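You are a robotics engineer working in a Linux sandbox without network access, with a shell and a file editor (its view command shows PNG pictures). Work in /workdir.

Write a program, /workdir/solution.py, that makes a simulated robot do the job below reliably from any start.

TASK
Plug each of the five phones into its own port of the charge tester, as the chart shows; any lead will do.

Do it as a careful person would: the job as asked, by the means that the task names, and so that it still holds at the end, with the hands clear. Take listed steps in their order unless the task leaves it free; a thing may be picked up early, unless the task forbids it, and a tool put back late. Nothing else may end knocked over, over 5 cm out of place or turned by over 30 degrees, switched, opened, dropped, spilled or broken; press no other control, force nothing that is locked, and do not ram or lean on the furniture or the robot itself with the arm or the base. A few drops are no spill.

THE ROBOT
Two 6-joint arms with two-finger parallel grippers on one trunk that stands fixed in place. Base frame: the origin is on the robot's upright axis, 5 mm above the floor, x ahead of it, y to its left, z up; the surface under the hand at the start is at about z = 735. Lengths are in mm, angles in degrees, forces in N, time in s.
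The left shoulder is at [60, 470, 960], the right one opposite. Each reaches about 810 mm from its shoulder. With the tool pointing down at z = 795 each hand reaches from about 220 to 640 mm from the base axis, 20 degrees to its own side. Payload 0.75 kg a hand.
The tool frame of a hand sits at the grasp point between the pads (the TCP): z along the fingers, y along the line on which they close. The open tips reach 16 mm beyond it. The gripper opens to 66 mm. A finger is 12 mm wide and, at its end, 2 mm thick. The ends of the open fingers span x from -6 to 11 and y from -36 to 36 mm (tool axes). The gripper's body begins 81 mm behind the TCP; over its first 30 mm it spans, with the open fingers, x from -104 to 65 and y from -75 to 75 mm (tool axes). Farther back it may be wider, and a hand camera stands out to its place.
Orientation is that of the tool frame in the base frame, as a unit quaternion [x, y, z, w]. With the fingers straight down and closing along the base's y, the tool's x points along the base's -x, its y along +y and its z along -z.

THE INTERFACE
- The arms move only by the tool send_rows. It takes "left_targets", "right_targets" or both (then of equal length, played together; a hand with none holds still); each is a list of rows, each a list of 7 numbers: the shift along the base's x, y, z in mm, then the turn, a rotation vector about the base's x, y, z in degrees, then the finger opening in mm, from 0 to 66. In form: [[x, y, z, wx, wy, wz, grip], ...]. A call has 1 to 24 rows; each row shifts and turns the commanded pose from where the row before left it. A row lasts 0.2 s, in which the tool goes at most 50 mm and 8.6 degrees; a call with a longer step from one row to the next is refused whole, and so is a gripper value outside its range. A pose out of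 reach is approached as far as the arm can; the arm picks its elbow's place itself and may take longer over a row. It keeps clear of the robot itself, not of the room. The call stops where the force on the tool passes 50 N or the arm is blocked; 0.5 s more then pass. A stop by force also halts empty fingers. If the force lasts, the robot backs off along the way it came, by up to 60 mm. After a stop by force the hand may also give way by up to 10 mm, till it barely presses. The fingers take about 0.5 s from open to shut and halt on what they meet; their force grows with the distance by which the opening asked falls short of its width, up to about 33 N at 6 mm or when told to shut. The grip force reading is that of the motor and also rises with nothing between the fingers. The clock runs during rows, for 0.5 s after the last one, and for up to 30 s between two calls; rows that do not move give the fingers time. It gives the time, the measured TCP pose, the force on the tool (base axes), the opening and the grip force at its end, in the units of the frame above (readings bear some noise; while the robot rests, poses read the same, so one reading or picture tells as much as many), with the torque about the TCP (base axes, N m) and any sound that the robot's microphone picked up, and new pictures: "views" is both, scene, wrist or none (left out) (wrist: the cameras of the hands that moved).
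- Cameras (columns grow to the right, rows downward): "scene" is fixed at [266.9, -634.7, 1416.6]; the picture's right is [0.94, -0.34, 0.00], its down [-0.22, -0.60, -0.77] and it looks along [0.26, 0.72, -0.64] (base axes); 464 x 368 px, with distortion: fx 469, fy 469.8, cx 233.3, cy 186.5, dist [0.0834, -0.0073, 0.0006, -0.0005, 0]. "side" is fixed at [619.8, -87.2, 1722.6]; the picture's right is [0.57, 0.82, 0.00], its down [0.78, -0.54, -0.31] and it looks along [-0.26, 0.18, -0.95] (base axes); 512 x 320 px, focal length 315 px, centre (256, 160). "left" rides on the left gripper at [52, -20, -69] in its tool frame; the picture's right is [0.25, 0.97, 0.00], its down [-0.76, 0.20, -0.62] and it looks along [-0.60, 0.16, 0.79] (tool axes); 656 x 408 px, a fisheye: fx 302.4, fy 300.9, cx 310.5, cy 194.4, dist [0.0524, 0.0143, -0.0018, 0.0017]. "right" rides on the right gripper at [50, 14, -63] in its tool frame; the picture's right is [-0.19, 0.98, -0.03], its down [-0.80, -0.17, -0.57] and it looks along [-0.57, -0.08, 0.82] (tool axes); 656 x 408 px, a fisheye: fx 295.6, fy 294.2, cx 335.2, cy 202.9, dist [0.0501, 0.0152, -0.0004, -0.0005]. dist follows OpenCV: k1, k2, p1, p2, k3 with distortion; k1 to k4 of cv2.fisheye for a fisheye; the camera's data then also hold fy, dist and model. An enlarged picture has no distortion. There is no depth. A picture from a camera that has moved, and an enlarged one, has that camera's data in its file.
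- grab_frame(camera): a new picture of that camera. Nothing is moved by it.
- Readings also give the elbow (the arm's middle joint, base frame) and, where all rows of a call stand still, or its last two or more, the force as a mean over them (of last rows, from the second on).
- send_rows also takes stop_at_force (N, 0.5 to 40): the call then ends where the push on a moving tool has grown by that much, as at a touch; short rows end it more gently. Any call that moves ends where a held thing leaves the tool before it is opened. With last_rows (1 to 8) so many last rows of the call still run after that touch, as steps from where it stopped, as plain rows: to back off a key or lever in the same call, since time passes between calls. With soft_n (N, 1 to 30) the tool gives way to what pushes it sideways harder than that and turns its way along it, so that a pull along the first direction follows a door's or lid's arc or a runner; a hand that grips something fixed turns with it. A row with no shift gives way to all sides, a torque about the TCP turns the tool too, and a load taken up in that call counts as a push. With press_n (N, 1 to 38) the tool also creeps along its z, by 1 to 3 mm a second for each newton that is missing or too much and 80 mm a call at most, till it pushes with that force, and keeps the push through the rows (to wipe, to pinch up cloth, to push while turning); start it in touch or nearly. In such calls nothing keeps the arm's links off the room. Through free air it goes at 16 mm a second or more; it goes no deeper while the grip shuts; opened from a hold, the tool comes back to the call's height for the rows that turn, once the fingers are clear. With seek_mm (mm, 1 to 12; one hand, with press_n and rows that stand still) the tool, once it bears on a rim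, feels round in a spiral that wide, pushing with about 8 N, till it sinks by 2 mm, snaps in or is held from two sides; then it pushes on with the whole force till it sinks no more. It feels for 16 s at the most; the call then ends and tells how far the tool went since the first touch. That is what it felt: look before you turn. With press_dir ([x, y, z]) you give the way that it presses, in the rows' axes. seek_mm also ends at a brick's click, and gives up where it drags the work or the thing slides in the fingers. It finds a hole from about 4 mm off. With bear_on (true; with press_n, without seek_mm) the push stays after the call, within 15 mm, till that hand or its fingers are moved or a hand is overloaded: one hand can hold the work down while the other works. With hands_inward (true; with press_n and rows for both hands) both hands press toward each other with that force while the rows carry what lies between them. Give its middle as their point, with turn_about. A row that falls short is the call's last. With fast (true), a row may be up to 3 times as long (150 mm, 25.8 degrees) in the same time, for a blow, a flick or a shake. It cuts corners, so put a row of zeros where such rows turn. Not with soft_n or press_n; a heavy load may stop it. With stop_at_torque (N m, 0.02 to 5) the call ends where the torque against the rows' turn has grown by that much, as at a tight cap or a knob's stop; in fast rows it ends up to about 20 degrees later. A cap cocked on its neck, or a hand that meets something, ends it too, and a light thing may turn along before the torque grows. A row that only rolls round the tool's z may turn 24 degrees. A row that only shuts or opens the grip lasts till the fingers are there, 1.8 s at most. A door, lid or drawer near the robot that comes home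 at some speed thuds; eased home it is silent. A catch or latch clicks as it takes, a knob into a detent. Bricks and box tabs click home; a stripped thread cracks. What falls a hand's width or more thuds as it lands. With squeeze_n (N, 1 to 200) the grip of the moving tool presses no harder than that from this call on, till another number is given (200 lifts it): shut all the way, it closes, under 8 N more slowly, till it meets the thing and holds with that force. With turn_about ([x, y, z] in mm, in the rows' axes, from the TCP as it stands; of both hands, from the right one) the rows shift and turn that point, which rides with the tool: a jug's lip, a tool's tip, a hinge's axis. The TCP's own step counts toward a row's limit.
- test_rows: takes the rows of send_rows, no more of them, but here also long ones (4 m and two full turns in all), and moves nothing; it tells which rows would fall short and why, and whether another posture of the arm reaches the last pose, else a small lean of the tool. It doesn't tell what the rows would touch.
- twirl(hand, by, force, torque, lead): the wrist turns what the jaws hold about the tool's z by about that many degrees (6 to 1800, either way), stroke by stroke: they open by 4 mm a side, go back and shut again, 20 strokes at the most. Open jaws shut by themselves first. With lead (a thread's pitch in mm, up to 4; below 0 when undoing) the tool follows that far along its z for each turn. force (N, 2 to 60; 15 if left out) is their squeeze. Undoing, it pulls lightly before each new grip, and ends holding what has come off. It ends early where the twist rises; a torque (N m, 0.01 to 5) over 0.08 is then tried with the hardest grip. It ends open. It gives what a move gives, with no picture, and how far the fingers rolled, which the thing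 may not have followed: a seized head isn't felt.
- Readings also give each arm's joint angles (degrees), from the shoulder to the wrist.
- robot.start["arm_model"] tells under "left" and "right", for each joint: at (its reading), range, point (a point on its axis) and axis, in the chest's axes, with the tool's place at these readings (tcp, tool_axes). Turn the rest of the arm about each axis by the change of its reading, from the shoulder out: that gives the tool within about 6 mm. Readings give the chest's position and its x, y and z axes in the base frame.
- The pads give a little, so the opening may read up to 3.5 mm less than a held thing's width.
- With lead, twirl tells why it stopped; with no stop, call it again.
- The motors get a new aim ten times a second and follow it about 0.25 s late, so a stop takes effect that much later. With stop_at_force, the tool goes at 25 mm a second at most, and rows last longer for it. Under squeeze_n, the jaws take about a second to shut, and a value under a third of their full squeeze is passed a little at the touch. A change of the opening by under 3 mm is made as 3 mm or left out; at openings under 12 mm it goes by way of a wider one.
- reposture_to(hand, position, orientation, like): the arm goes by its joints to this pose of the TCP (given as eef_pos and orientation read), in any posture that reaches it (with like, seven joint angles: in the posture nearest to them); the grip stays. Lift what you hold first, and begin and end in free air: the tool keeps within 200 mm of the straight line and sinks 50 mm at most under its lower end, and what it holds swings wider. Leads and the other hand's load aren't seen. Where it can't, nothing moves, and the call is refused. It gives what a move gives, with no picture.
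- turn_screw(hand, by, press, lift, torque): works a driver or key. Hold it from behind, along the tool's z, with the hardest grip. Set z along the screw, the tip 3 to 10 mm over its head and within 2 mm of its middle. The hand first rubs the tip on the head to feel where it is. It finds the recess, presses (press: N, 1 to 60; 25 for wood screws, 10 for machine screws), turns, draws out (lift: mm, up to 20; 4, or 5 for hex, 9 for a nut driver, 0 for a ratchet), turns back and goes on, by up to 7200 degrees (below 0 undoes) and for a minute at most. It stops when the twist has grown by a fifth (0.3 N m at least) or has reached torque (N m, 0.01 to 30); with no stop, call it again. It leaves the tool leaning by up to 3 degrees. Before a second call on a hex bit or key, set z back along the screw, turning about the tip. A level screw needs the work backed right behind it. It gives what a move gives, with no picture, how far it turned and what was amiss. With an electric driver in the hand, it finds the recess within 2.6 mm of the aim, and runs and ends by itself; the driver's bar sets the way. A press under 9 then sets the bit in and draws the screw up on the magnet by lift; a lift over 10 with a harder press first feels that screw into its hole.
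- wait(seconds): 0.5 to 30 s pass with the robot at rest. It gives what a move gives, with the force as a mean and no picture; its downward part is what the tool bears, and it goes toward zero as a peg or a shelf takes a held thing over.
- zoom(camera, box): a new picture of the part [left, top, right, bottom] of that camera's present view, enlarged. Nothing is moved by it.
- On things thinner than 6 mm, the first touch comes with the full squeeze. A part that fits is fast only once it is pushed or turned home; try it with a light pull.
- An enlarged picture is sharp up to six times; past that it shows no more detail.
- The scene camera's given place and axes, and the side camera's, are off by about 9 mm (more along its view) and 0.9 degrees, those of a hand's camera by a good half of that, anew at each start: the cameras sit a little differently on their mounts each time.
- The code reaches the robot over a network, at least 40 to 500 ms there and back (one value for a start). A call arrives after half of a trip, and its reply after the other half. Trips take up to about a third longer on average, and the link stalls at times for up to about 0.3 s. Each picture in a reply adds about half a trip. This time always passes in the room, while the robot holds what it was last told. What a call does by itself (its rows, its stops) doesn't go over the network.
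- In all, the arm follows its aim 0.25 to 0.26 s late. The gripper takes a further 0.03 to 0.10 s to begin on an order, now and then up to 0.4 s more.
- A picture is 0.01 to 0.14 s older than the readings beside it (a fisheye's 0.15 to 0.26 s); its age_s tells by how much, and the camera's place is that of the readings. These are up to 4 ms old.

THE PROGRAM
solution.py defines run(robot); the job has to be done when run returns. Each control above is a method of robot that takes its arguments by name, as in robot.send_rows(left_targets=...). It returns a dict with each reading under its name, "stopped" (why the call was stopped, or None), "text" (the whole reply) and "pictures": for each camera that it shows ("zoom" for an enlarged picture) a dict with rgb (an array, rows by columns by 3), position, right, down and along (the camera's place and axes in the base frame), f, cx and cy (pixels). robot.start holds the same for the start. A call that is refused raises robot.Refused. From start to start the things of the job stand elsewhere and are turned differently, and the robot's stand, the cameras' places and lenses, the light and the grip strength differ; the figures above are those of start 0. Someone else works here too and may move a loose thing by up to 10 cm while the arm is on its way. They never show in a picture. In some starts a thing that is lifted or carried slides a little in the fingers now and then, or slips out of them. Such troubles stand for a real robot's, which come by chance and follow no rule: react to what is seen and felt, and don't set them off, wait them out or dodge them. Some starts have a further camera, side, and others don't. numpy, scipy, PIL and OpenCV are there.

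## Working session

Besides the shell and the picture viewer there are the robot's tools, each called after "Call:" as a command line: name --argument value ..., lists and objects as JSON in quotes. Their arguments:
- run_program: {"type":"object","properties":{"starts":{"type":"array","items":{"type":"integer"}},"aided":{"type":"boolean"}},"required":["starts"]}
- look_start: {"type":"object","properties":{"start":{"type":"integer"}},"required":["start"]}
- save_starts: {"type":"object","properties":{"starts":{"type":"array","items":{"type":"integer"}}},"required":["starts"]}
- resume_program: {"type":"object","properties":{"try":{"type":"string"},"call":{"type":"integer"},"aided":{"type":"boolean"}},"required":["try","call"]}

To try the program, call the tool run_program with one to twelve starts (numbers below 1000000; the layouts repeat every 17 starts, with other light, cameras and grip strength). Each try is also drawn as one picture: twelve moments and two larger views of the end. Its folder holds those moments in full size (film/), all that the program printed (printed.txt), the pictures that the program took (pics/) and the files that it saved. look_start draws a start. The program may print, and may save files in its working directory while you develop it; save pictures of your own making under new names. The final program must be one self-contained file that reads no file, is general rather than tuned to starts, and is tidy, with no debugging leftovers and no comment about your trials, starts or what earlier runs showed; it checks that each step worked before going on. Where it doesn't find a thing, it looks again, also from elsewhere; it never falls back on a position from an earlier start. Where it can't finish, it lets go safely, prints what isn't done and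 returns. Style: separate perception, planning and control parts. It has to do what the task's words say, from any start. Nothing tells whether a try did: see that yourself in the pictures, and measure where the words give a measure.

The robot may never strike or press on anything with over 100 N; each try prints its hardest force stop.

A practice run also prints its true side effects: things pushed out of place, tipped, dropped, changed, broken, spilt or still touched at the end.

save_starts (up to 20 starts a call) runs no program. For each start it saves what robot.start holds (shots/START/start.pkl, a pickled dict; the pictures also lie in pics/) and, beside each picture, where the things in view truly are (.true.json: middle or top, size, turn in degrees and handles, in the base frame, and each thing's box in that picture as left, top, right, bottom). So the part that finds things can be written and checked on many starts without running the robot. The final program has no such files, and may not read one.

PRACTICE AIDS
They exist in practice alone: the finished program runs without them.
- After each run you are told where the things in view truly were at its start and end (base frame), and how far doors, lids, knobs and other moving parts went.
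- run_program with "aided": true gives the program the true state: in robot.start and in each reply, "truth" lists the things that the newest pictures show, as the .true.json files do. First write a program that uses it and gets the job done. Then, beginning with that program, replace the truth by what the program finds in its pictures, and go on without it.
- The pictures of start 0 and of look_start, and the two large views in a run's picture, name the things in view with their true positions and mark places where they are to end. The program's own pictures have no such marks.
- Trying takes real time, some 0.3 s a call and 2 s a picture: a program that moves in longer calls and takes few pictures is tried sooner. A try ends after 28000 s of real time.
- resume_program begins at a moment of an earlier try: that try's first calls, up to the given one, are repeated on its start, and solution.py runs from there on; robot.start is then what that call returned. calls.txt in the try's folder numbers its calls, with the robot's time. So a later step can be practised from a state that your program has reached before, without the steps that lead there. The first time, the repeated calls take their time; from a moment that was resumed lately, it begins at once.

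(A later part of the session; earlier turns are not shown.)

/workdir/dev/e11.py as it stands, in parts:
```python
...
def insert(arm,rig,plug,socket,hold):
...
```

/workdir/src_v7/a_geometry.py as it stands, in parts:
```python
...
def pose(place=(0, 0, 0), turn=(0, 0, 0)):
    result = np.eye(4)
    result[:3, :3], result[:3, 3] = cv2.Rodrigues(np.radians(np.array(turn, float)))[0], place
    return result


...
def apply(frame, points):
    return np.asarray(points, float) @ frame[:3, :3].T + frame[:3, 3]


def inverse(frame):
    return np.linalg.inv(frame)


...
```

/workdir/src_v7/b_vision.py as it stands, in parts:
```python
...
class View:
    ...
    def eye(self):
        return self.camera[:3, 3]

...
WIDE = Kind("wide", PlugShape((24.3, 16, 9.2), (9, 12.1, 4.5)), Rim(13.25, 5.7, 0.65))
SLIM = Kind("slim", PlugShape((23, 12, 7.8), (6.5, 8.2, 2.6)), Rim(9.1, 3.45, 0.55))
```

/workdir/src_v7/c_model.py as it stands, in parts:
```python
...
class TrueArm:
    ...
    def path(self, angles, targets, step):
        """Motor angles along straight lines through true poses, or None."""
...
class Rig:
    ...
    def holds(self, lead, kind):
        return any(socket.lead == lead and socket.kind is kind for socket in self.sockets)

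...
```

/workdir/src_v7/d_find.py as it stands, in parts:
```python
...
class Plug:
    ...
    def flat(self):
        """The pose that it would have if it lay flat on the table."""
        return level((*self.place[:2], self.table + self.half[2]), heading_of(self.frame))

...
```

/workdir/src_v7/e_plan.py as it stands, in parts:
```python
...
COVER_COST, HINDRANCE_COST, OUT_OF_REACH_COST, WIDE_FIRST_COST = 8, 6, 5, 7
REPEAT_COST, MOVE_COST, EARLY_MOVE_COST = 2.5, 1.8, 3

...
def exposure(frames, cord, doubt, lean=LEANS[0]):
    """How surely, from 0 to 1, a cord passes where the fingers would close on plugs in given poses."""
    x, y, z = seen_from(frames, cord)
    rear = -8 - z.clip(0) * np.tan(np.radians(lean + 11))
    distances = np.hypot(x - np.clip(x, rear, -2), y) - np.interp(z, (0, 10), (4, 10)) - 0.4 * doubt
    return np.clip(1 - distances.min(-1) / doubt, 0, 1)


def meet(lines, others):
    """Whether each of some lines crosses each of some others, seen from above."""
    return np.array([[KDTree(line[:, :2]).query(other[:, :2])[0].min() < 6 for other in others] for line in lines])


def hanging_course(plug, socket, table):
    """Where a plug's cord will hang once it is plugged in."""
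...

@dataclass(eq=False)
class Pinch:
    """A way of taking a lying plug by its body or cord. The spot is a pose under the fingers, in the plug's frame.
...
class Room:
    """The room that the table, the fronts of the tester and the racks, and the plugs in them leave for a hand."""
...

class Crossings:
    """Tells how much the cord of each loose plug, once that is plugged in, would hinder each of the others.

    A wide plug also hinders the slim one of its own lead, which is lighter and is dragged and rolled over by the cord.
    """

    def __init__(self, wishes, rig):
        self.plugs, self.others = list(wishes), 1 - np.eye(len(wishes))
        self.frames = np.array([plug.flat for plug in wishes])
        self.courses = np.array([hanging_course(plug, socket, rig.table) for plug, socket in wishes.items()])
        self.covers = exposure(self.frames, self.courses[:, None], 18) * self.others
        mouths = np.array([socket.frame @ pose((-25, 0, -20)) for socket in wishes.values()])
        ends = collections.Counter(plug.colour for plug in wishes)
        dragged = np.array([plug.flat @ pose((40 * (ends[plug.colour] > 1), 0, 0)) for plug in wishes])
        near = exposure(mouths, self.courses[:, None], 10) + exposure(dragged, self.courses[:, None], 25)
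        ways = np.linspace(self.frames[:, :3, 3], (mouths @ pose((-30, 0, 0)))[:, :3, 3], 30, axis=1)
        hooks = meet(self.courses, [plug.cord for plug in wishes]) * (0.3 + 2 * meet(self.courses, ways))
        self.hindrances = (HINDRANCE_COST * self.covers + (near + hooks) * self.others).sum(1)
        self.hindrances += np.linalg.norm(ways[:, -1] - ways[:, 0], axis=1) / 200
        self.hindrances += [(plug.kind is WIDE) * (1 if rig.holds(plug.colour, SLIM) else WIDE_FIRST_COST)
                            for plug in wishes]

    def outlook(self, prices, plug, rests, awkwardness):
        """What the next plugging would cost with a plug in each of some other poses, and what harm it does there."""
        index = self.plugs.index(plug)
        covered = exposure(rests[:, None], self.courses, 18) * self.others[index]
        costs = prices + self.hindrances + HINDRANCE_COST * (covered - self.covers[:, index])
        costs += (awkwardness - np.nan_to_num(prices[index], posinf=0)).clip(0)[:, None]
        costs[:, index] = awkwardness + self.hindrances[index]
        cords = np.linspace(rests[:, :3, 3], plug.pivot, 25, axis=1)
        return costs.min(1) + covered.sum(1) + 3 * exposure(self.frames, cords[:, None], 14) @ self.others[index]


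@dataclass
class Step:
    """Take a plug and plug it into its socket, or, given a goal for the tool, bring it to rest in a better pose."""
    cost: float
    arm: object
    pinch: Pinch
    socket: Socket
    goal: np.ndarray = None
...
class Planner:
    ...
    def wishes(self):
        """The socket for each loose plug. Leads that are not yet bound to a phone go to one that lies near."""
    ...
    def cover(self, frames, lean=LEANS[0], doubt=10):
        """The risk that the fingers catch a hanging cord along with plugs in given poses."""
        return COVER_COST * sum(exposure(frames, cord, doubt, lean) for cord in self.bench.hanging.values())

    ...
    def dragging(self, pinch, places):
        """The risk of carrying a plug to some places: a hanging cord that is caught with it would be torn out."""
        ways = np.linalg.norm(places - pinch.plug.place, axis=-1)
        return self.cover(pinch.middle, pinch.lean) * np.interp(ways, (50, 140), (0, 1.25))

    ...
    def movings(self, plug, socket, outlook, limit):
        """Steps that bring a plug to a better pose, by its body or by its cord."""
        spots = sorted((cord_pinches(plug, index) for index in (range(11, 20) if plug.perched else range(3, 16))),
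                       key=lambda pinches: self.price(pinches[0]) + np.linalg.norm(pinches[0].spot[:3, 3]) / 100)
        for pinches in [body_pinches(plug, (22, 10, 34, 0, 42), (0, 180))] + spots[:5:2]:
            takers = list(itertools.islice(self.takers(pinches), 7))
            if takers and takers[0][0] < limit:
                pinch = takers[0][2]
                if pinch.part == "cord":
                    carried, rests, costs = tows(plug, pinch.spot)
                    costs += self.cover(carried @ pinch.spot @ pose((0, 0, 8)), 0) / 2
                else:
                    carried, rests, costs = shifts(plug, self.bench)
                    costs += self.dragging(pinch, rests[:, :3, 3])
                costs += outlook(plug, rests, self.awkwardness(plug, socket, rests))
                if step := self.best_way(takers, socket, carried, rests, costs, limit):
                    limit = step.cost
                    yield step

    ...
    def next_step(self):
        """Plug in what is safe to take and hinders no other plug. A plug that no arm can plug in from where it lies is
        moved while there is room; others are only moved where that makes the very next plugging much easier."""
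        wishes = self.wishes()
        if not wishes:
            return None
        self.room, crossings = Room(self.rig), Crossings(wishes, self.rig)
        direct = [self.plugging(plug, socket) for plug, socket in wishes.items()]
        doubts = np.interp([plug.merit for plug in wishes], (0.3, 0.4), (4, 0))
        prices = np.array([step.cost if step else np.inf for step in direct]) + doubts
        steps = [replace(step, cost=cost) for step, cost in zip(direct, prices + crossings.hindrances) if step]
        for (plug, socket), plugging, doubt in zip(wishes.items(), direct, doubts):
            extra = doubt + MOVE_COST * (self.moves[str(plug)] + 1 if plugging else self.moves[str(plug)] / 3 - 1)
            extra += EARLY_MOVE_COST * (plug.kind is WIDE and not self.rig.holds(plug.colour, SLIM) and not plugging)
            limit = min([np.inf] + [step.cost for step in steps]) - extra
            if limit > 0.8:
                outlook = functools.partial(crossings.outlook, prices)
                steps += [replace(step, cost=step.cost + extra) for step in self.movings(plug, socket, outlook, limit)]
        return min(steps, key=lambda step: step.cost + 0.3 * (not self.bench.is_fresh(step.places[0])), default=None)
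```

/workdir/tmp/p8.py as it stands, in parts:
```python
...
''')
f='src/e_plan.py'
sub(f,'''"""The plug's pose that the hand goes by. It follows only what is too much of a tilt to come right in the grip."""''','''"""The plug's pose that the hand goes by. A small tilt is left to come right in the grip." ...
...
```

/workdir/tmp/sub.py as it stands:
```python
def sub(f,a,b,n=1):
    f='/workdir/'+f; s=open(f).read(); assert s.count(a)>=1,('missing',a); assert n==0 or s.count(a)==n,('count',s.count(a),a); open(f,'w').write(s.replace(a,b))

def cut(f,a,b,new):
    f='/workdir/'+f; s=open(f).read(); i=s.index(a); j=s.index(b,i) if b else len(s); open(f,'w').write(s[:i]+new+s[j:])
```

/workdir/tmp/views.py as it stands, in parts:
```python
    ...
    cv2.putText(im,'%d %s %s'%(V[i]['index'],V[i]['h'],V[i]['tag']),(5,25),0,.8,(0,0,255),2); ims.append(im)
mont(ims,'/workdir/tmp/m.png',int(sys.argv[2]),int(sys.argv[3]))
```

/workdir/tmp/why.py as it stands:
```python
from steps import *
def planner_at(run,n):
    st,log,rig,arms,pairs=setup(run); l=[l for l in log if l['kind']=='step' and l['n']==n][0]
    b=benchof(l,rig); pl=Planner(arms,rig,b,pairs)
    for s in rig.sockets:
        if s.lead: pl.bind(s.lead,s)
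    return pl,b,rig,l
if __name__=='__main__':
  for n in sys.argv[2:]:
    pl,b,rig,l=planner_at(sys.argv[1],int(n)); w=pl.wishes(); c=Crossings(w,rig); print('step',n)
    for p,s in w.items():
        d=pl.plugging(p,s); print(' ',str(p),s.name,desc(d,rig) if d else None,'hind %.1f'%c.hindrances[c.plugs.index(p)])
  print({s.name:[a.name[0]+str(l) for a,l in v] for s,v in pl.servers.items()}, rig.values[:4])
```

```bash
cd /workdir && cat > tmp/p9.py <<'EOF'
import sys; sys.path.insert(0,'/workdir/tmp')
from sub import *
f='src/e_plan.py'
cut(f,'class Crossings:','@dataclass\nclass Step','''class Crossings:
    """Tells how much each loose plug, once it is plugged in, would hinder each of the others.

    Its cord will hang over some of them, and pushes the other end of its own lead ahead, perhaps under the rig. A wide
    plug also hinders the slim one of its own lead, which is lighter and is dragged and rolled over by the cord.
    """

    def __init__(self, wishes, rig, covers):
        self.plugs, self.rig, self.others = list(wishes), rig, 1 - np.eye(len(wishes))
        self.frames, self.weights = np.array([plug.flat for plug in wishes]), HINDRANCE_COST + 1.5 * covers
        self.courses = np.array([hanging_course(plug, socket, rig.table) for plug, socket in wishes.items()])
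        self.present = np.vstack([self.harms(plug, plug.flat[None]) for plug in wishes])
        mouths = np.array([socket.frame @ pose((-25, 0, -20)) for socket in wishes.values()])
        ways = np.linspace(self.frames[:, :3, 3], (mouths @ pose((-30, 0, 0)))[:, :3, 3], 30, axis=1)
        hooks = meet(self.courses, [plug.cord for plug in wishes]) * (0.8 + 1.5 * meet(self.courses, ways))
        self.hindrances = (self.present.T + (exposure(mouths, self.courses[:, None], 10) + hooks) * self.others).sum(1)
        self.hindrances += np.linalg.norm(ways[:, -1] - ways[:, 0], axis=1) / 200
        self.hindrances += [(plug.kind is WIDE) * (1 if rig.holds(plug.colour, SLIM) else WIDE_FIRST_COST)
                            for plug in wishes]

    def harms(self, plug, frames):
        """For each of some poses of a plug, the harm done to it by plugging in each of the others."""
        index = self.plugs.index(plug)
        pushers = np.array([other.colour == plug.colour and other.kind is SLIM for other in self.plugs])
        pushed = frames @ pose((35 * (pushers @ self.others[index]), 0, 0))
        nearness = np.interp(apply(inverse(self.rig.frame), frames[:, :3, 3])[:, 0], (-55, -25), (0, OVERHANG_COST))
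        return (self.weights[index] * exposure(frames[:, None], self.courses, 18) + np.outer(nearness, pushers)
                + 2 * exposure(pushed[:, None], self.courses, 25)) * self.others[index]

    def outlook(self, prices, plug, rests, awkwardness):
        """What the next plugging would cost with a plug in each of some other poses, and what harm it does there."""
        index, harms = self.plugs.index(plug), self.harms(plug, rests)
        costs = prices + self.hindrances + harms - self.present[index]
        costs += (awkwardness - np.nan_to_num(prices[index], posinf=0).clip(max=3)).clip(0)[:, None]
        costs[:, index] = awkwardness + self.hindrances[index]
        cords = np.linspace(rests[:, :3, 3], plug.pivot, 25, axis=1)
        return costs.min(1) + harms.sum(1) / 5 + 3 * exposure(self.frames, cords[:, None], 14) @ self.others[index]


''')
sub(f,'''REPEAT_COST, MOVE_COST, EARLY_MOVE_COST = 2.5, 1.8, 3''','''REPEAT_COST, MOVE_COST, EARLY_MOVE_COST, OVERHANG_COST = 2.5, 1.8, 3, 4''')
sub(f,'''        self.room, crossings = Room(self.rig), Crossings(wishes, self.rig)
''','''        self.room = Room(self.rig)
        crossings = Crossings(wishes, self.rig, np.array([self.cover(plug.flat) for plug in wishes]))
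''')
sub(f,'''        return self.cover(pinch.middle, pinch.lean) * np.interp(ways, (50, 140), (0, 1.25))''',
'''        harmless = 20 if pinch.part == "cord" else 50
        return self.cover(pinch.middle, pinch.lean) * np.interp(ways, (harmless, 3 * harmless), (0, 1.4))''')
sub(f,'''                    costs += self.dragging(pinch, rests[:, :3, 3])
''','''                costs += self.dragging(pinch, rests[:, :3, 3])
''')
sub('tmp/why.py','Crossings(w,rig)','Crossings(w,rig,np.array([pl.cover(p.flat) for p in w]))')
EOF
python3 tmp/p9.py; cd tmp; grep -n "Crossings" *.py | grep -v "^sol\|^p[0-9]" | cut -c1-80; python3 views.py 028_start152 4 300 89 91 97 104 113 135 148 176
```

```text
why.py:10:    pl,b,rig,l=planner_at(sys.argv[1],int(n)); w=pl.wishes(); c=Crossi
```

View /workdir/tmp/m.png

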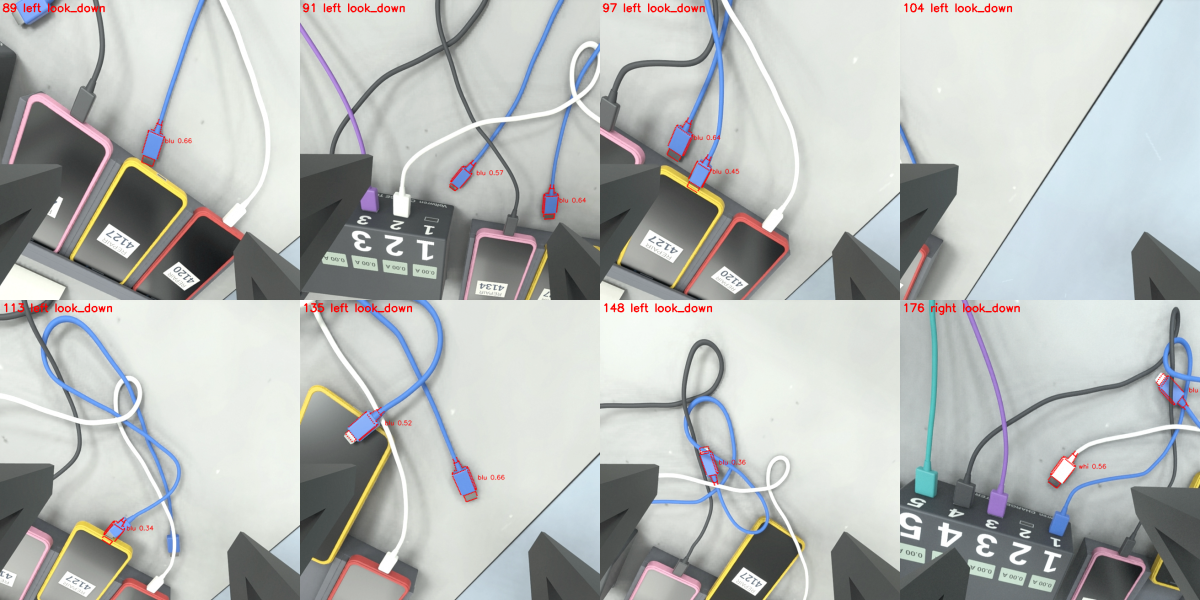

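```bash
cd /workdir && ls src tmp | head -150 && wc -l src/*
```

```text
src:
a_geometry.py
b_vision.py
c_model.py
d_find.py
e_plan.py
f_arm.py
g_survey.py
h_handle.py
i_job.py
z_run.py

tmp:
a.png
a.py
a.txt
b.png
b.txt
brief.sh
drag.npy
ed.py
fing.py
fing2.py
fits.py
lib.py
m.png
m1.png
m2.png
missed.py
mkresume.py
mont.py
moves.pkl
o.txt
o1
o2
odd.pkl
oddfit.pkl
p1.py
p2.py
p3.py
p4.py
p5.py
p6.py
p7.py
p8.py
p9.py
presses.py
rig_009_start0.pkl
rig_009_start20.pkl
rig_009_start26.pkl
rig_011_start39.pkl
rig_011_start42.pkl
rows.pkl
scene0.png
scene1.png
scene2.png
shape.py
sim.py
sol.py
steps.py
stops.py
sub.py
t1.py
t10.py
t11.py
t12.py
t13.py
t14.py
t15.py
t16.py
t17.py
t18.py
t2.py
t20.py
t21.py
t22.py
t23.py
t24.py
t25.py
t26.py
t27.py
t28.py
t29.py
t3.py
t30.py
t31.py
t32.py
t33.py
t34.py
t35.py
t36.py
t4.py
t40.py
t41.py
t42.py
t43.py
t44.py
t45.py
t46.py
t47.py
t48.py
t49.py
t5.py
t50.py
t51.py
t52.py
t53.py
t54.py
t55.py
t56.py
t57.py
t6.py
t60.py
t61.py
t62.py
t63.py
t64.py
t65.py
t66.py
t67.py
t68.py
t7.py
t70.py
t71.py
t72.py
t73.py
t74.py
t75.py
t8.py
t9.py
trail.py
views.py
where.py
why.py
z.png
   175 src/a_geometry.py
   271 src/b_vision.py
   218 src/c_model.py
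   465 src/d_find.py
   398 src/e_plan.py
   179 src/f_arm.py
   130 src/g_survey.py
   257 src/h_handle.py
   161 src/i_job.py
    15 src/z_run.py
  2269 total
```

```bash
cd /workdir && cat src/e_plan.py
```

```text
# ======================================================================================================================
# Planning
# ======================================================================================================================

LEANS, SKEWS = (28, 22, 34, 16, 40, 45, 10), (-15, 15, -26, 26)
BODY_GRIP, MOST_TILT = -3, 38
COVER_COST, HINDRANCE_COST, OUT_OF_REACH_COST, WIDE_FIRST_COST = 8, 6, 5, 7
REPEAT_COST, MOVE_COST, EARLY_MOVE_COST, OVERHANG_COST = 2.5, 1.8, 3, 4


def seen_from(frames, points):
    """The x, y and z of some points in each of some frames."""
    return np.moveaxis((points - frames[..., None, :3, 3]) @ frames[..., :3, :3], -1, 0)


def exposure(frames, cord, doubt, lean=LEANS[0]):
    """How surely, from 0 to 1, a cord passes where the fingers would close on plugs in given poses."""
    x, y, z = seen_from(frames, cord)
    rear = -8 - z.clip(0) * np.tan(np.radians(lean + 11))
    distances = np.hypot(x - np.clip(x, rear, -2), y) - np.interp(z, (0, 10), (4, 10)) - 0.4 * doubt
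    return np.clip(1 - distances.min(-1) / doubt, 0, 1)


def meet(lines, others):
    """Whether each of some lines crosses each of some others, seen from above."""
    return np.array([[KDTree(line[:, :2]).query(other[:, :2])[0].min() < 6 for other in others] for line in lines])


def hanging_course(plug, socket, table):
    """Where a plug's cord will hang once it is plugged in."""
    part = np.linspace(0, 1, 25)[:, None]
    start, bend = apply(socket.frame, [(-31, 0, 0), (-75, 0, 0)])
    course = (1 - part) ** 2 * start + 2 * part * (1 - part) * bend + part ** 2 * plug.pivot
    course[:, 2] = table + sag(np.linalg.norm((course - start)[:, :2], axis=1))
    return course


@dataclass(eq=False)
class Pinch:
    """A way of taking a lying plug by its body or cord. The spot is a pose under the fingers, in the plug's frame.

    Fingers that come down with a skew turn the plug by that angle as they close.
    """
    plug: Plug
    part: str
    spot: np.ndarray
    width: float
    lean: float
    skew: float = 0

    def tool(self, frame):
        """The tool's pose while it holds the plug in a given pose."""
        return frame @ self.spot @ hand_pose((0, 0, 0), 0, self.lean)

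    @property
    def breadth(self):
        """The room that the plug takes up between the open fingers."""
        return (self.width + 15 * abs(np.sin(np.radians(self.skew)))) / np.cos(np.radians(self.skew))

    def gaps(self):
        """The free room for the fingers to the left and to the right."""
        x, y, _ = apply(inverse(level((0, 0, 0), self.skew) @ self.spot), self.plug.marks).T
        beside = y[(x > -1.5 - 7 * np.tan(np.radians(self.lean + 11))) & (x < 10.5)]
        return np.array([np.sort(np.r_[np.abs(beside[beside * side > 0]) - self.breadth / 2, [16] * 3])[2]
                         for side in (1, -1)])

    @property
    def leeways(self):
        return np.clip((self.gaps - 2.5) / 2, 1.5, 5)

    @property
    def opening(self):
        return self.breadth + self.leeways.sum()

    @property
    def stance(self):
        """The plug's pose that the hand goes by. A small tilt is left to come right in the grip."""
        plug = self.plug
        if self.part == "cord":
            return plug.flat
        tilts = beyond(np.degrees(np.arcsin(plug.frame[2, [1, 0]])) * (1, -1), (12, 6)).clip(-MOST_TILT, MOST_TILT)
        place = plug.place if plug.perched else plug.flat[:3, 3]
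        return level(place, heading_of(plug.frame)) @ tilted(*tilts) @ level((0, 0, 0), self.skew)

    @property
    def middle(self):
        """The pose between the pads."""
        return raised(self.stance @ self.spot, 4)

    @property
    def landing(self):
        """The tool's pose when the open fingers stand on the table, or just above what the plug rests on."""
        tool = self.tool(self.stance) @ pose((0, self.leeways @ (0.5, -0.5), 0))
        lowest = apply(tool, grid((-2, 8), (-self.opening / 2, self.opening / 2), (16,)))[:, 2].min() - self.plug.table
        return raised(tool, max(-lowest, min(lowest, 2.5)))

    @property
    def risk(self):
        tightness = np.interp(self.gaps - 4 * (self.part == "cord"), (-1, 1.5, 4, 8), (7, 4, 1.5, 0))
        return tightness.sum() + abs(self.skew) / 10


def body_pinches(plug, leans=LEANS, turns=(0,), alongs=(BODY_GRIP, -7, 0), skews=(0,)):
    return [Pinch(plug, "body", level((along, 0, -plug.half[2]), turn), 2 * plug.half[1], lean, skew)
            for skew, turn, along, lean in itertools.product(skews, turns, alongs, leans)]


def cord_pinches(plug, index):
    place = (*plug.cord[index, :2], plug.table)
    heading = bearing(plug.cord[index - 2] - plug.cord[index + 1])
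    return [Pinch(plug, "cord", inverse(plug.flat) @ level(place, heading + turn), 2 * PlugShape.CORD, lean)
            for turn in (0, 180) for lean in (12, 0, 25, 38)]


def shifts(plug, bench):
    """Ways to lay a plug down before the rig. Its cord turns it, and holds it up where it passes over a hanging one.

    Gives the poses to which it is carried, those in which it comes to rest and how unsure each way is.
    """
    rig = bench.rig
    spots = apply(rig.frame, grid(np.arange(-190, -40, 14.0), np.arange(*rig.span, 12.0), (0,)))
    spots[:, 2] = rig.table + plug.half[2]
    for other in rig.sockets:
        if other.lead == plug.colour:
            spots = spots[np.linalg.norm(spots - other.frame[:3, 3], axis=1) < 330]
    spots, turns = np.repeat(spots, 3, 0), np.tile((0, -20, 20), len(spots))
    before, after = bearing(plug.place - plug.pivot), bearing(spots - plug.pivot)
    headings = after + 0.55 * wrap(heading_of(plug.frame) - before) + 0.12 * wrap(after - before)
    carried, rests = (np.array([*map(level, spots, headings + kept * turns)]) for kept in (1, 0.3))
    pushed = np.linalg.norm(plug.place - plug.pivot) - np.linalg.norm(spots - plug.pivot, axis=1)
    way = np.linalg.norm(spots - plug.place, axis=1)
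    doubts = way / 150 + np.abs(turns) / 40 + pushed.clip(0) / 30 + (20 + 30 * plug.perched - way).clip(0) / 5
    for cord in bench.hanging.values():
        x, y, z = seen_from(rests, cord)
        doubts += np.max((z - 4).clip(0) * (np.abs(y) < 8) * np.interp(x, (-110, -60, -10, 0), (0, 1, 1, 0)), 1) / 4
    return carried, rests, doubts


def tows(plug, spot):
    """Ways to drag a plug by a spot of its cord, in the same form. The nearer the spot, the more stiffly it follows."""
    grip = (plug.flat @ spot)[:3, 3]
    length, carried, rests, doubts = np.linalg.norm(plug.place - grip), [], [], []
    back = level((0, 0, 0), bearing(grip - plug.place))
    follows = (0.88, np.interp(length, (45, 100), (1, 0.65)), 0)
    for turn, way in itertools.product((0, -30, 30, -55, 55, -80, 80), (28, 40, 55, 75)):
        shift = apply(level((0, 0, 0), turn), (way, 0, 0))
        place = plug.flat[:3, 3] + apply(back, shift * follows)
        swing = wrap(bearing(place - plug.pivot) - bearing(plug.place - plug.pivot))
        carried.append(pose(apply(back, shift)) @ plug.flat)
        rests.append(level(place, heading_of(plug.frame) + swing * np.interp(length, (45, 90), (1.1, 0))))
        doubts.append(way / 100 + length / 200 + abs(turn) / 200 + 4 * plug.perched)
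    return np.array(carried), np.array(rests), np.array(doubts)


class Room:
    """The room that the table, the fronts of the tester and the racks, and the plugs in them leave for a hand."""
    BODY = Solid(grid((-104, 75), (-75, 75), (-75, -200)))
    BULGES = np.vstack([grid((-104, 70), (-35, 35), (-81,)), grid((-25, 25), (-75, 75), (-81,))])
    SEATED_PLUG = grid((-38, -24, -12), (-7, 0, 7), (-4, 4))

    def __init__(self, rig):
        across = np.arange(*rig.span, 6.0)
        fronts = [apply(rig.frame, np.c_[behind, across, rig.table - rig.frame[2, 3] + height])
                  for behind, height in (rig.front(across, part) for part in (0.1, 0.4, 0.65, 1))]
        plugs = [apply(socket.frame, self.SEATED_PLUG) for socket in rig.sockets if socket.lead]
        self.table, self.points = rig.table, np.vstack(fronts + plugs) - grid((0,), (0,), range(0, 45, 7))[:, None]

    def admits(self, arm, tool, opening=26):
        """Whether an arm gets down to a pose without touching anything with its fingers, gripper or camera."""
        fingers = Solid(np.vstack([grid(xs, (-opening / 2 - thick, opening / 2 + thick), (z,))
                                   for xs, thick, z in (((-2, 8), 2, 16), ((-13, 14), 15, -14), ((-25, 25), 35, -81))]))
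        points = apply(inverse(tool), self.points)
        return (min(fingers.distance(points).min(), self.BODY.distance(points).min()) > 2
                and apply(tool, self.BULGES)[:, 2].min() > self.table + 5 and arm.model.reaches(raised(tool, 80), tool))


class Crossings:
    """Tells how much each loose plug, once it is plugged in, would hinder each of the others.

    Its cord will hang over some of them, and pushes the other end of its own lead ahead, perhaps under the rig. A wide
    plug also hinders the slim one of its own lead, which is lighter and is dragged and rolled over by the cord.
    """

    def __init__(self, wishes, rig, covers):
        self.plugs, self.rig, self.others = list(wishes), rig, 1 - np.eye(len(wishes))
        self.frames, self.weights = np.array([plug.flat for plug in wishes]), HINDRANCE_COST + 1.5 * covers
        self.courses = np.array([hanging_course(plug, socket, rig.table) for plug, socket in wishes.items()])
        self.present = np.vstack([self.harms(plug, plug.flat[None]) for plug in wishes])
        mouths = np.array([socket.frame @ pose((-25, 0, -20)) for socket in wishes.values()])
        ways = np.linspace(self.frames[:, :3, 3], (mouths @ pose((-30, 0, 0)))[:, :3, 3], 30, axis=1)
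        hooks = meet(self.courses, [plug.cord for plug in wishes]) * (0.8 + 1.5 * meet(self.courses, ways))
        self.hindrances = (self.present.T + (exposure(mouths, self.courses[:, None], 10) + hooks) * self.others).sum(1)
        self.hindrances += np.linalg.norm(ways[:, -1] - ways[:, 0], axis=1) / 200
        self.hindrances += [(plug.kind is WIDE) * (1 if rig.holds(plug.colour, SLIM) else WIDE_FIRST_COST)
                            for plug in wishes]

    def harms(self, plug, frames):
        """For each of some poses of a plug, the harm done to it by plugging in each of the others."""
        index = self.plugs.index(plug)
        pushers = np.array([other.colour == plug.colour and other.kind is SLIM for other in self.plugs])
        pushed = frames @ pose((35 * (pushers @ self.others[index]), 0, 0))
        nearness = np.interp(apply(inverse(self.rig.frame), frames[:, :3, 3])[:, 0], (-55, -25), (0, OVERHANG_COST))
        return (self.weights[index] * exposure(frames[:, None], self.courses, 18) + np.outer(nearness, pushers)
                + 2 * exposure(pushed[:, None], self.courses, 25)) * self.others[index]

    def outlook(self, prices, plug, rests, awkwardness):
        """What the next plugging would cost with a plug in each of some other poses, and what harm it does there."""
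        index, harms = self.plugs.index(plug), self.harms(plug, rests)
        costs = prices + self.hindrances + harms - self.present[index]
        costs += (awkwardness - np.nan_to_num(prices[index], posinf=0).clip(max=3)).clip(0)[:, None]
        costs[:, index] = awkwardness + self.hindrances[index]
        cords = np.linspace(rests[:, :3, 3], plug.pivot, 25, axis=1)
        return costs.min(1) + harms.sum(1) / 5 + 3 * exposure(self.frames, cords[:, None], 14) @ self.others[index]


@dataclass
class Step:
    """Take a plug and plug it into its socket, or, given a goal for the tool, bring it to rest in a better pose."""
    cost: float
    arm: object
    pinch: Pinch
    socket: Socket
    goal: np.ndarray = None
    rest: np.ndarray = None

    @property
    def places(self):
        frames = (self.pinch.plug.flat, self.pinch.plug.flat @ self.pinch.spot, self.rest)
        return [frame[:3, 3] for frame in frames if frame is not None]


class Planner:
    def __init__(self, arms, rig, bench, pairs):
        self.arms, self.rig, self.bench, self.pairs = arms, rig, bench, pairs
        self.room = Room(rig)
        self.servers = {socket: self.find_servers(socket) for socket in rig.sockets}
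        self.tried, self.moves, self.bound = collections.defaultdict(list), collections.Counter(), {}

    def find_servers(self, socket):
        """Each (arm, lean) with which a plug gets into a socket."""
        for socket.skew in range(6):
            servers = [(arm, lean) for arm in self.arms for lean in LEANS if arm.model.reaches(
                *(socket.frame @ socket.entry(arm.side) @ hand_pose((x, 0, -4), 0, lean) for x in (-45, -12)))]
            if servers:
                break
        return servers

    def arms_for(self, place):
        return sorted(self.arms, key=lambda arm: -arm.side * place[1])

    def bind(self, colour, socket):
        self.bound[colour] = next(pair for pair in self.pairs if socket in pair)

    def wishes(self):
        """The socket for each loose plug. Leads that are not yet bound to a phone go to one that lies near."""
        plugs, leads = self.bench.loose_plugs(), dict(self.bound)
        colours = sorted({plug.colour for plug in plugs} - set(leads))
        pairs = [pair for pair in self.pairs if pair not in leads.values()]

        def way(colour, phone):
            ends = [plug for plug in plugs if plug.colour == colour]
            middle = np.mean([plug.cord[0] for plug in ends], 0)
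            return np.sum((middle - phone.frame[:3, 3]) ** 2) - 1e6 * sum(plug.merit for plug in ends)

        costs = np.reshape([way(colour, phone) for colour in colours for _, phone in pairs], (len(colours), len(pairs)))
        leads.update({colours[i]: pairs[j] for i, j in zip(*linear_sum_assignment(costs))})
        return {plug: socket for plug in plugs for socket in leads.get(plug.colour, ()) if socket.kind is plug.kind}

    def note(self, step):
        """Remember a step, so that it is tried in another way if it comes to nothing."""
        name = str(step.pinch.plug)
        self.tried[name].append((step.places[1], step.arm, step.pinch.lean, step.goal is None))
        self.moves[name] += step.goal is not None

    def cover(self, frames, lean=LEANS[0], doubt=10):
        """The risk that the fingers catch a hanging cord along with plugs in given poses."""
        return COVER_COST * sum(exposure(frames, cord, doubt, lean) for cord in self.bench.hanging.values())

    def price(self, pinch):
        """The risk of a pinch. A wrong cord in the fingers is worst where their opening would not tell of it."""
        plug, middle = pinch.plug, pinch.middle
        crossing = sum(exposure(middle, other.cord, 6) for other in self.bench.loose_plugs() if other is not plug)
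        repeats = sum(np.linalg.norm(place - middle[:3, 3]) < 14 for place, *_ in self.tried[str(plug)])
        cover = self.cover(middle, pinch.lean, 10 + pinch.breadth - pinch.width)
        return pinch.risk + cover * (2 if pinch.part == "cord" else 0.75) + 2 * crossing + REPEAT_COST * repeats

    def dragging(self, pinch, places):
        """The risk of carrying a plug to some places: a hanging cord that is caught with it would be torn out."""
        ways = np.linalg.norm(places - pinch.plug.place, axis=-1)
        harmless = 20 if pinch.part == "cord" else 50
        return self.cover(pinch.middle, pinch.lean) * np.interp(ways, (harmless, 3 * harmless), (0, 1.4))

    def takers(self, pinches, servers=None):
        """Each (price, arm, pinch) that can be carried out, the safest first."""
        before = [how for _, *how in self.tried[str(pinches[0].plug)]]
        strained = {arm: lean for arm, lean in sorted(servers or (), key=lambda server: -server[1])}
        offers = []
        for pinch in pinches:
            price = self.price(pinch)
            for arm in self.arms_for(pinch.plug.place):
                if servers is None or (arm, pinch.lean) in servers:
                    extra = before.count([arm, pinch.lean, bool(servers)]) + (strained.get(arm) == pinch.lean)
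                    offers.append((price + extra, arm, pinch))
        for price, arm, pinch in sorted(offers, key=lambda offer: round(2 * offer[0])):
            if self.room.admits(arm, pinch.landing, pinch.opening):
                yield price, arm, pinch

    def servers_at(self, rest, socket):
        """Those of a socket's servers that can take a plug in a given pose."""
        return (server for server in self.servers[socket]
                if self.room.admits(server[0], rest @ hand_pose((BODY_GRIP, 0, -4), 0, server[1])))

    def plugging(self, plug, socket):
        """The step that plugs a plug in, or None if no arm can take it as it has to hold it."""
        pinches = body_pinches(plug) + body_pinches(plug, alongs=[BODY_GRIP], skews=SKEWS)
        for price, arm, pinch in self.takers(pinches, self.servers[socket]):
            return Step(price + self.dragging(pinch, socket.frame[:3, 3]), arm, pinch, socket)
        return None

    def remoteness(self, frames, socket):
        """How far poses of a plug are from the easy reach of the arms that serve its socket."""
        excess = np.min([arm.model.span(frames @ hand_pose((BODY_GRIP, 0, -4), 0, lean)) - arm.model.stretch
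                         for arm, lean in self.servers[socket]], 0)
        return np.interp(excess, (-65, -45, -15, 400), (0, 0.7, OUT_OF_REACH_COST, OUT_OF_REACH_COST + 16))

    def awkwardness(self, plug, socket, rests):
        """How hard it would be to plug a plug in from each of some poses."""
        marks = self.bench.marks[(plug.off_cord(self.bench.marks) > 6)
                                 & (np.abs(apply(inverse(plug.flat), self.bench.marks) / (26, 14, 99)).max(1) > 1)]
        axes = rests[:, None, :3, 3] + rests[:, None, :3, 0] * np.array([[-12], [0], [8]])
        room = KDTree(marks).query(axes)[0].min(1)
        askew = np.abs(wrap(bearing(rests[:, :, 0]) - heading_of(self.rig.frame))) - 50
        cramped = TrueArm.NEAREST_TO_TRUNK[0] + 90 - rests[:, 0, 3]
        return (np.interp(room, (9, 16, 28), (5, 1.5, 0)) + askew.clip(0) / 30 + cramped.clip(0) / 15
                + self.cover(rests) + self.remoteness(rests, socket))

    def best_way(self, takers, socket, carried, rests, costs, limit=np.inf):
        """The cheapest of some ways to move a plug that can be carried out, or None if none is below a limit."""
        best = None
        for index in np.argsort(costs):
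            for price, arm, pinch in takers:
                cost = costs[index] + price
                if cost < limit and self.room.admits(arm, goal := pinch.tool(carried[index])):
                    if not any(self.servers_at(rests[index], socket)):
                        cost += 3 + max(OUT_OF_REACH_COST - self.remoteness(rests[index], socket), 0)
                    if cost < limit:
                        best, limit = Step(cost, arm, pinch, socket, goal, rests[index]), cost
                    break
        return best

    def movings(self, plug, socket, outlook, limit):
        """Steps that bring a plug to a better pose, by its body or by its cord."""
        spots = sorted((cord_pinches(plug, index) for index in (range(11, 20) if plug.perched else range(3, 16))),
                       key=lambda pinches: self.price(pinches[0]) + np.linalg.norm(pinches[0].spot[:3, 3]) / 100)
        for pinches in [body_pinches(plug, (22, 10, 34, 0, 42), (0, 180))] + spots[:5:2]:
            takers = list(itertools.islice(self.takers(pinches), 7))
            if takers and takers[0][0] < limit:
                pinch = takers[0][2]
                if pinch.part == "cord":
                    carried, rests, costs = tows(plug, pinch.spot)
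                    costs += self.cover(carried @ pinch.spot @ pose((0, 0, 8)), 0) / 2
                else:
                    carried, rests, costs = shifts(plug, self.bench)
                costs += self.dragging(pinch, rests[:, :3, 3])
                costs += outlook(plug, rests, self.awkwardness(plug, socket, rests))
                if step := self.best_way(takers, socket, carried, rests, costs, limit):
                    limit = step.cost
                    yield step

    def setting_down(self, arm, pinch, socket):
        """The step that lays a held plug on a free spot, or None."""
        carried, rests, doubts = shifts(pinch.plug, self.bench)
        costs = doubts + self.awkwardness(pinch.plug, socket, rests)
        return self.best_way([(0, arm, pinch)], socket, carried, rests, costs)

    def next_step(self):
        """Plug in what is safe to take and hinders no other plug. A plug that no arm can plug in from where it lies is
        moved while there is room; others are only moved where that makes the very next plugging much easier."""
        wishes = self.wishes()
        if not wishes:
            return None
        self.room = Room(self.rig)
        crossings = Crossings(wishes, self.rig, np.array([self.cover(plug.flat) for plug in wishes]))
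        direct = [self.plugging(plug, socket) for plug, socket in wishes.items()]
        doubts = np.interp([plug.merit for plug in wishes], (0.3, 0.4), (4, 0))
        prices = np.array([step.cost if step else np.inf for step in direct]) + doubts
        steps = [replace(step, cost=cost) for step, cost in zip(direct, prices + crossings.hindrances) if step]
        for (plug, socket), plugging, doubt in zip(wishes.items(), direct, doubts):
            extra = doubt + MOVE_COST * (self.moves[str(plug)] + 1 if plugging else self.moves[str(plug)] / 3 - 1)
            extra += EARLY_MOVE_COST * (plug.kind is WIDE and not self.rig.holds(plug.colour, SLIM) and not plugging)
            limit = min([np.inf] + [step.cost for step in steps]) - extra
            if limit > 0.8:
                outlook = functools.partial(crossings.outlook, prices)
                steps += [replace(step, cost=step.cost + extra) for step in self.movings(plug, socket, outlook, limit)]
        return min(steps, key=lambda step: step.cost + 0.3 * (not self.bench.is_fresh(step.places[0])), default=None)
```

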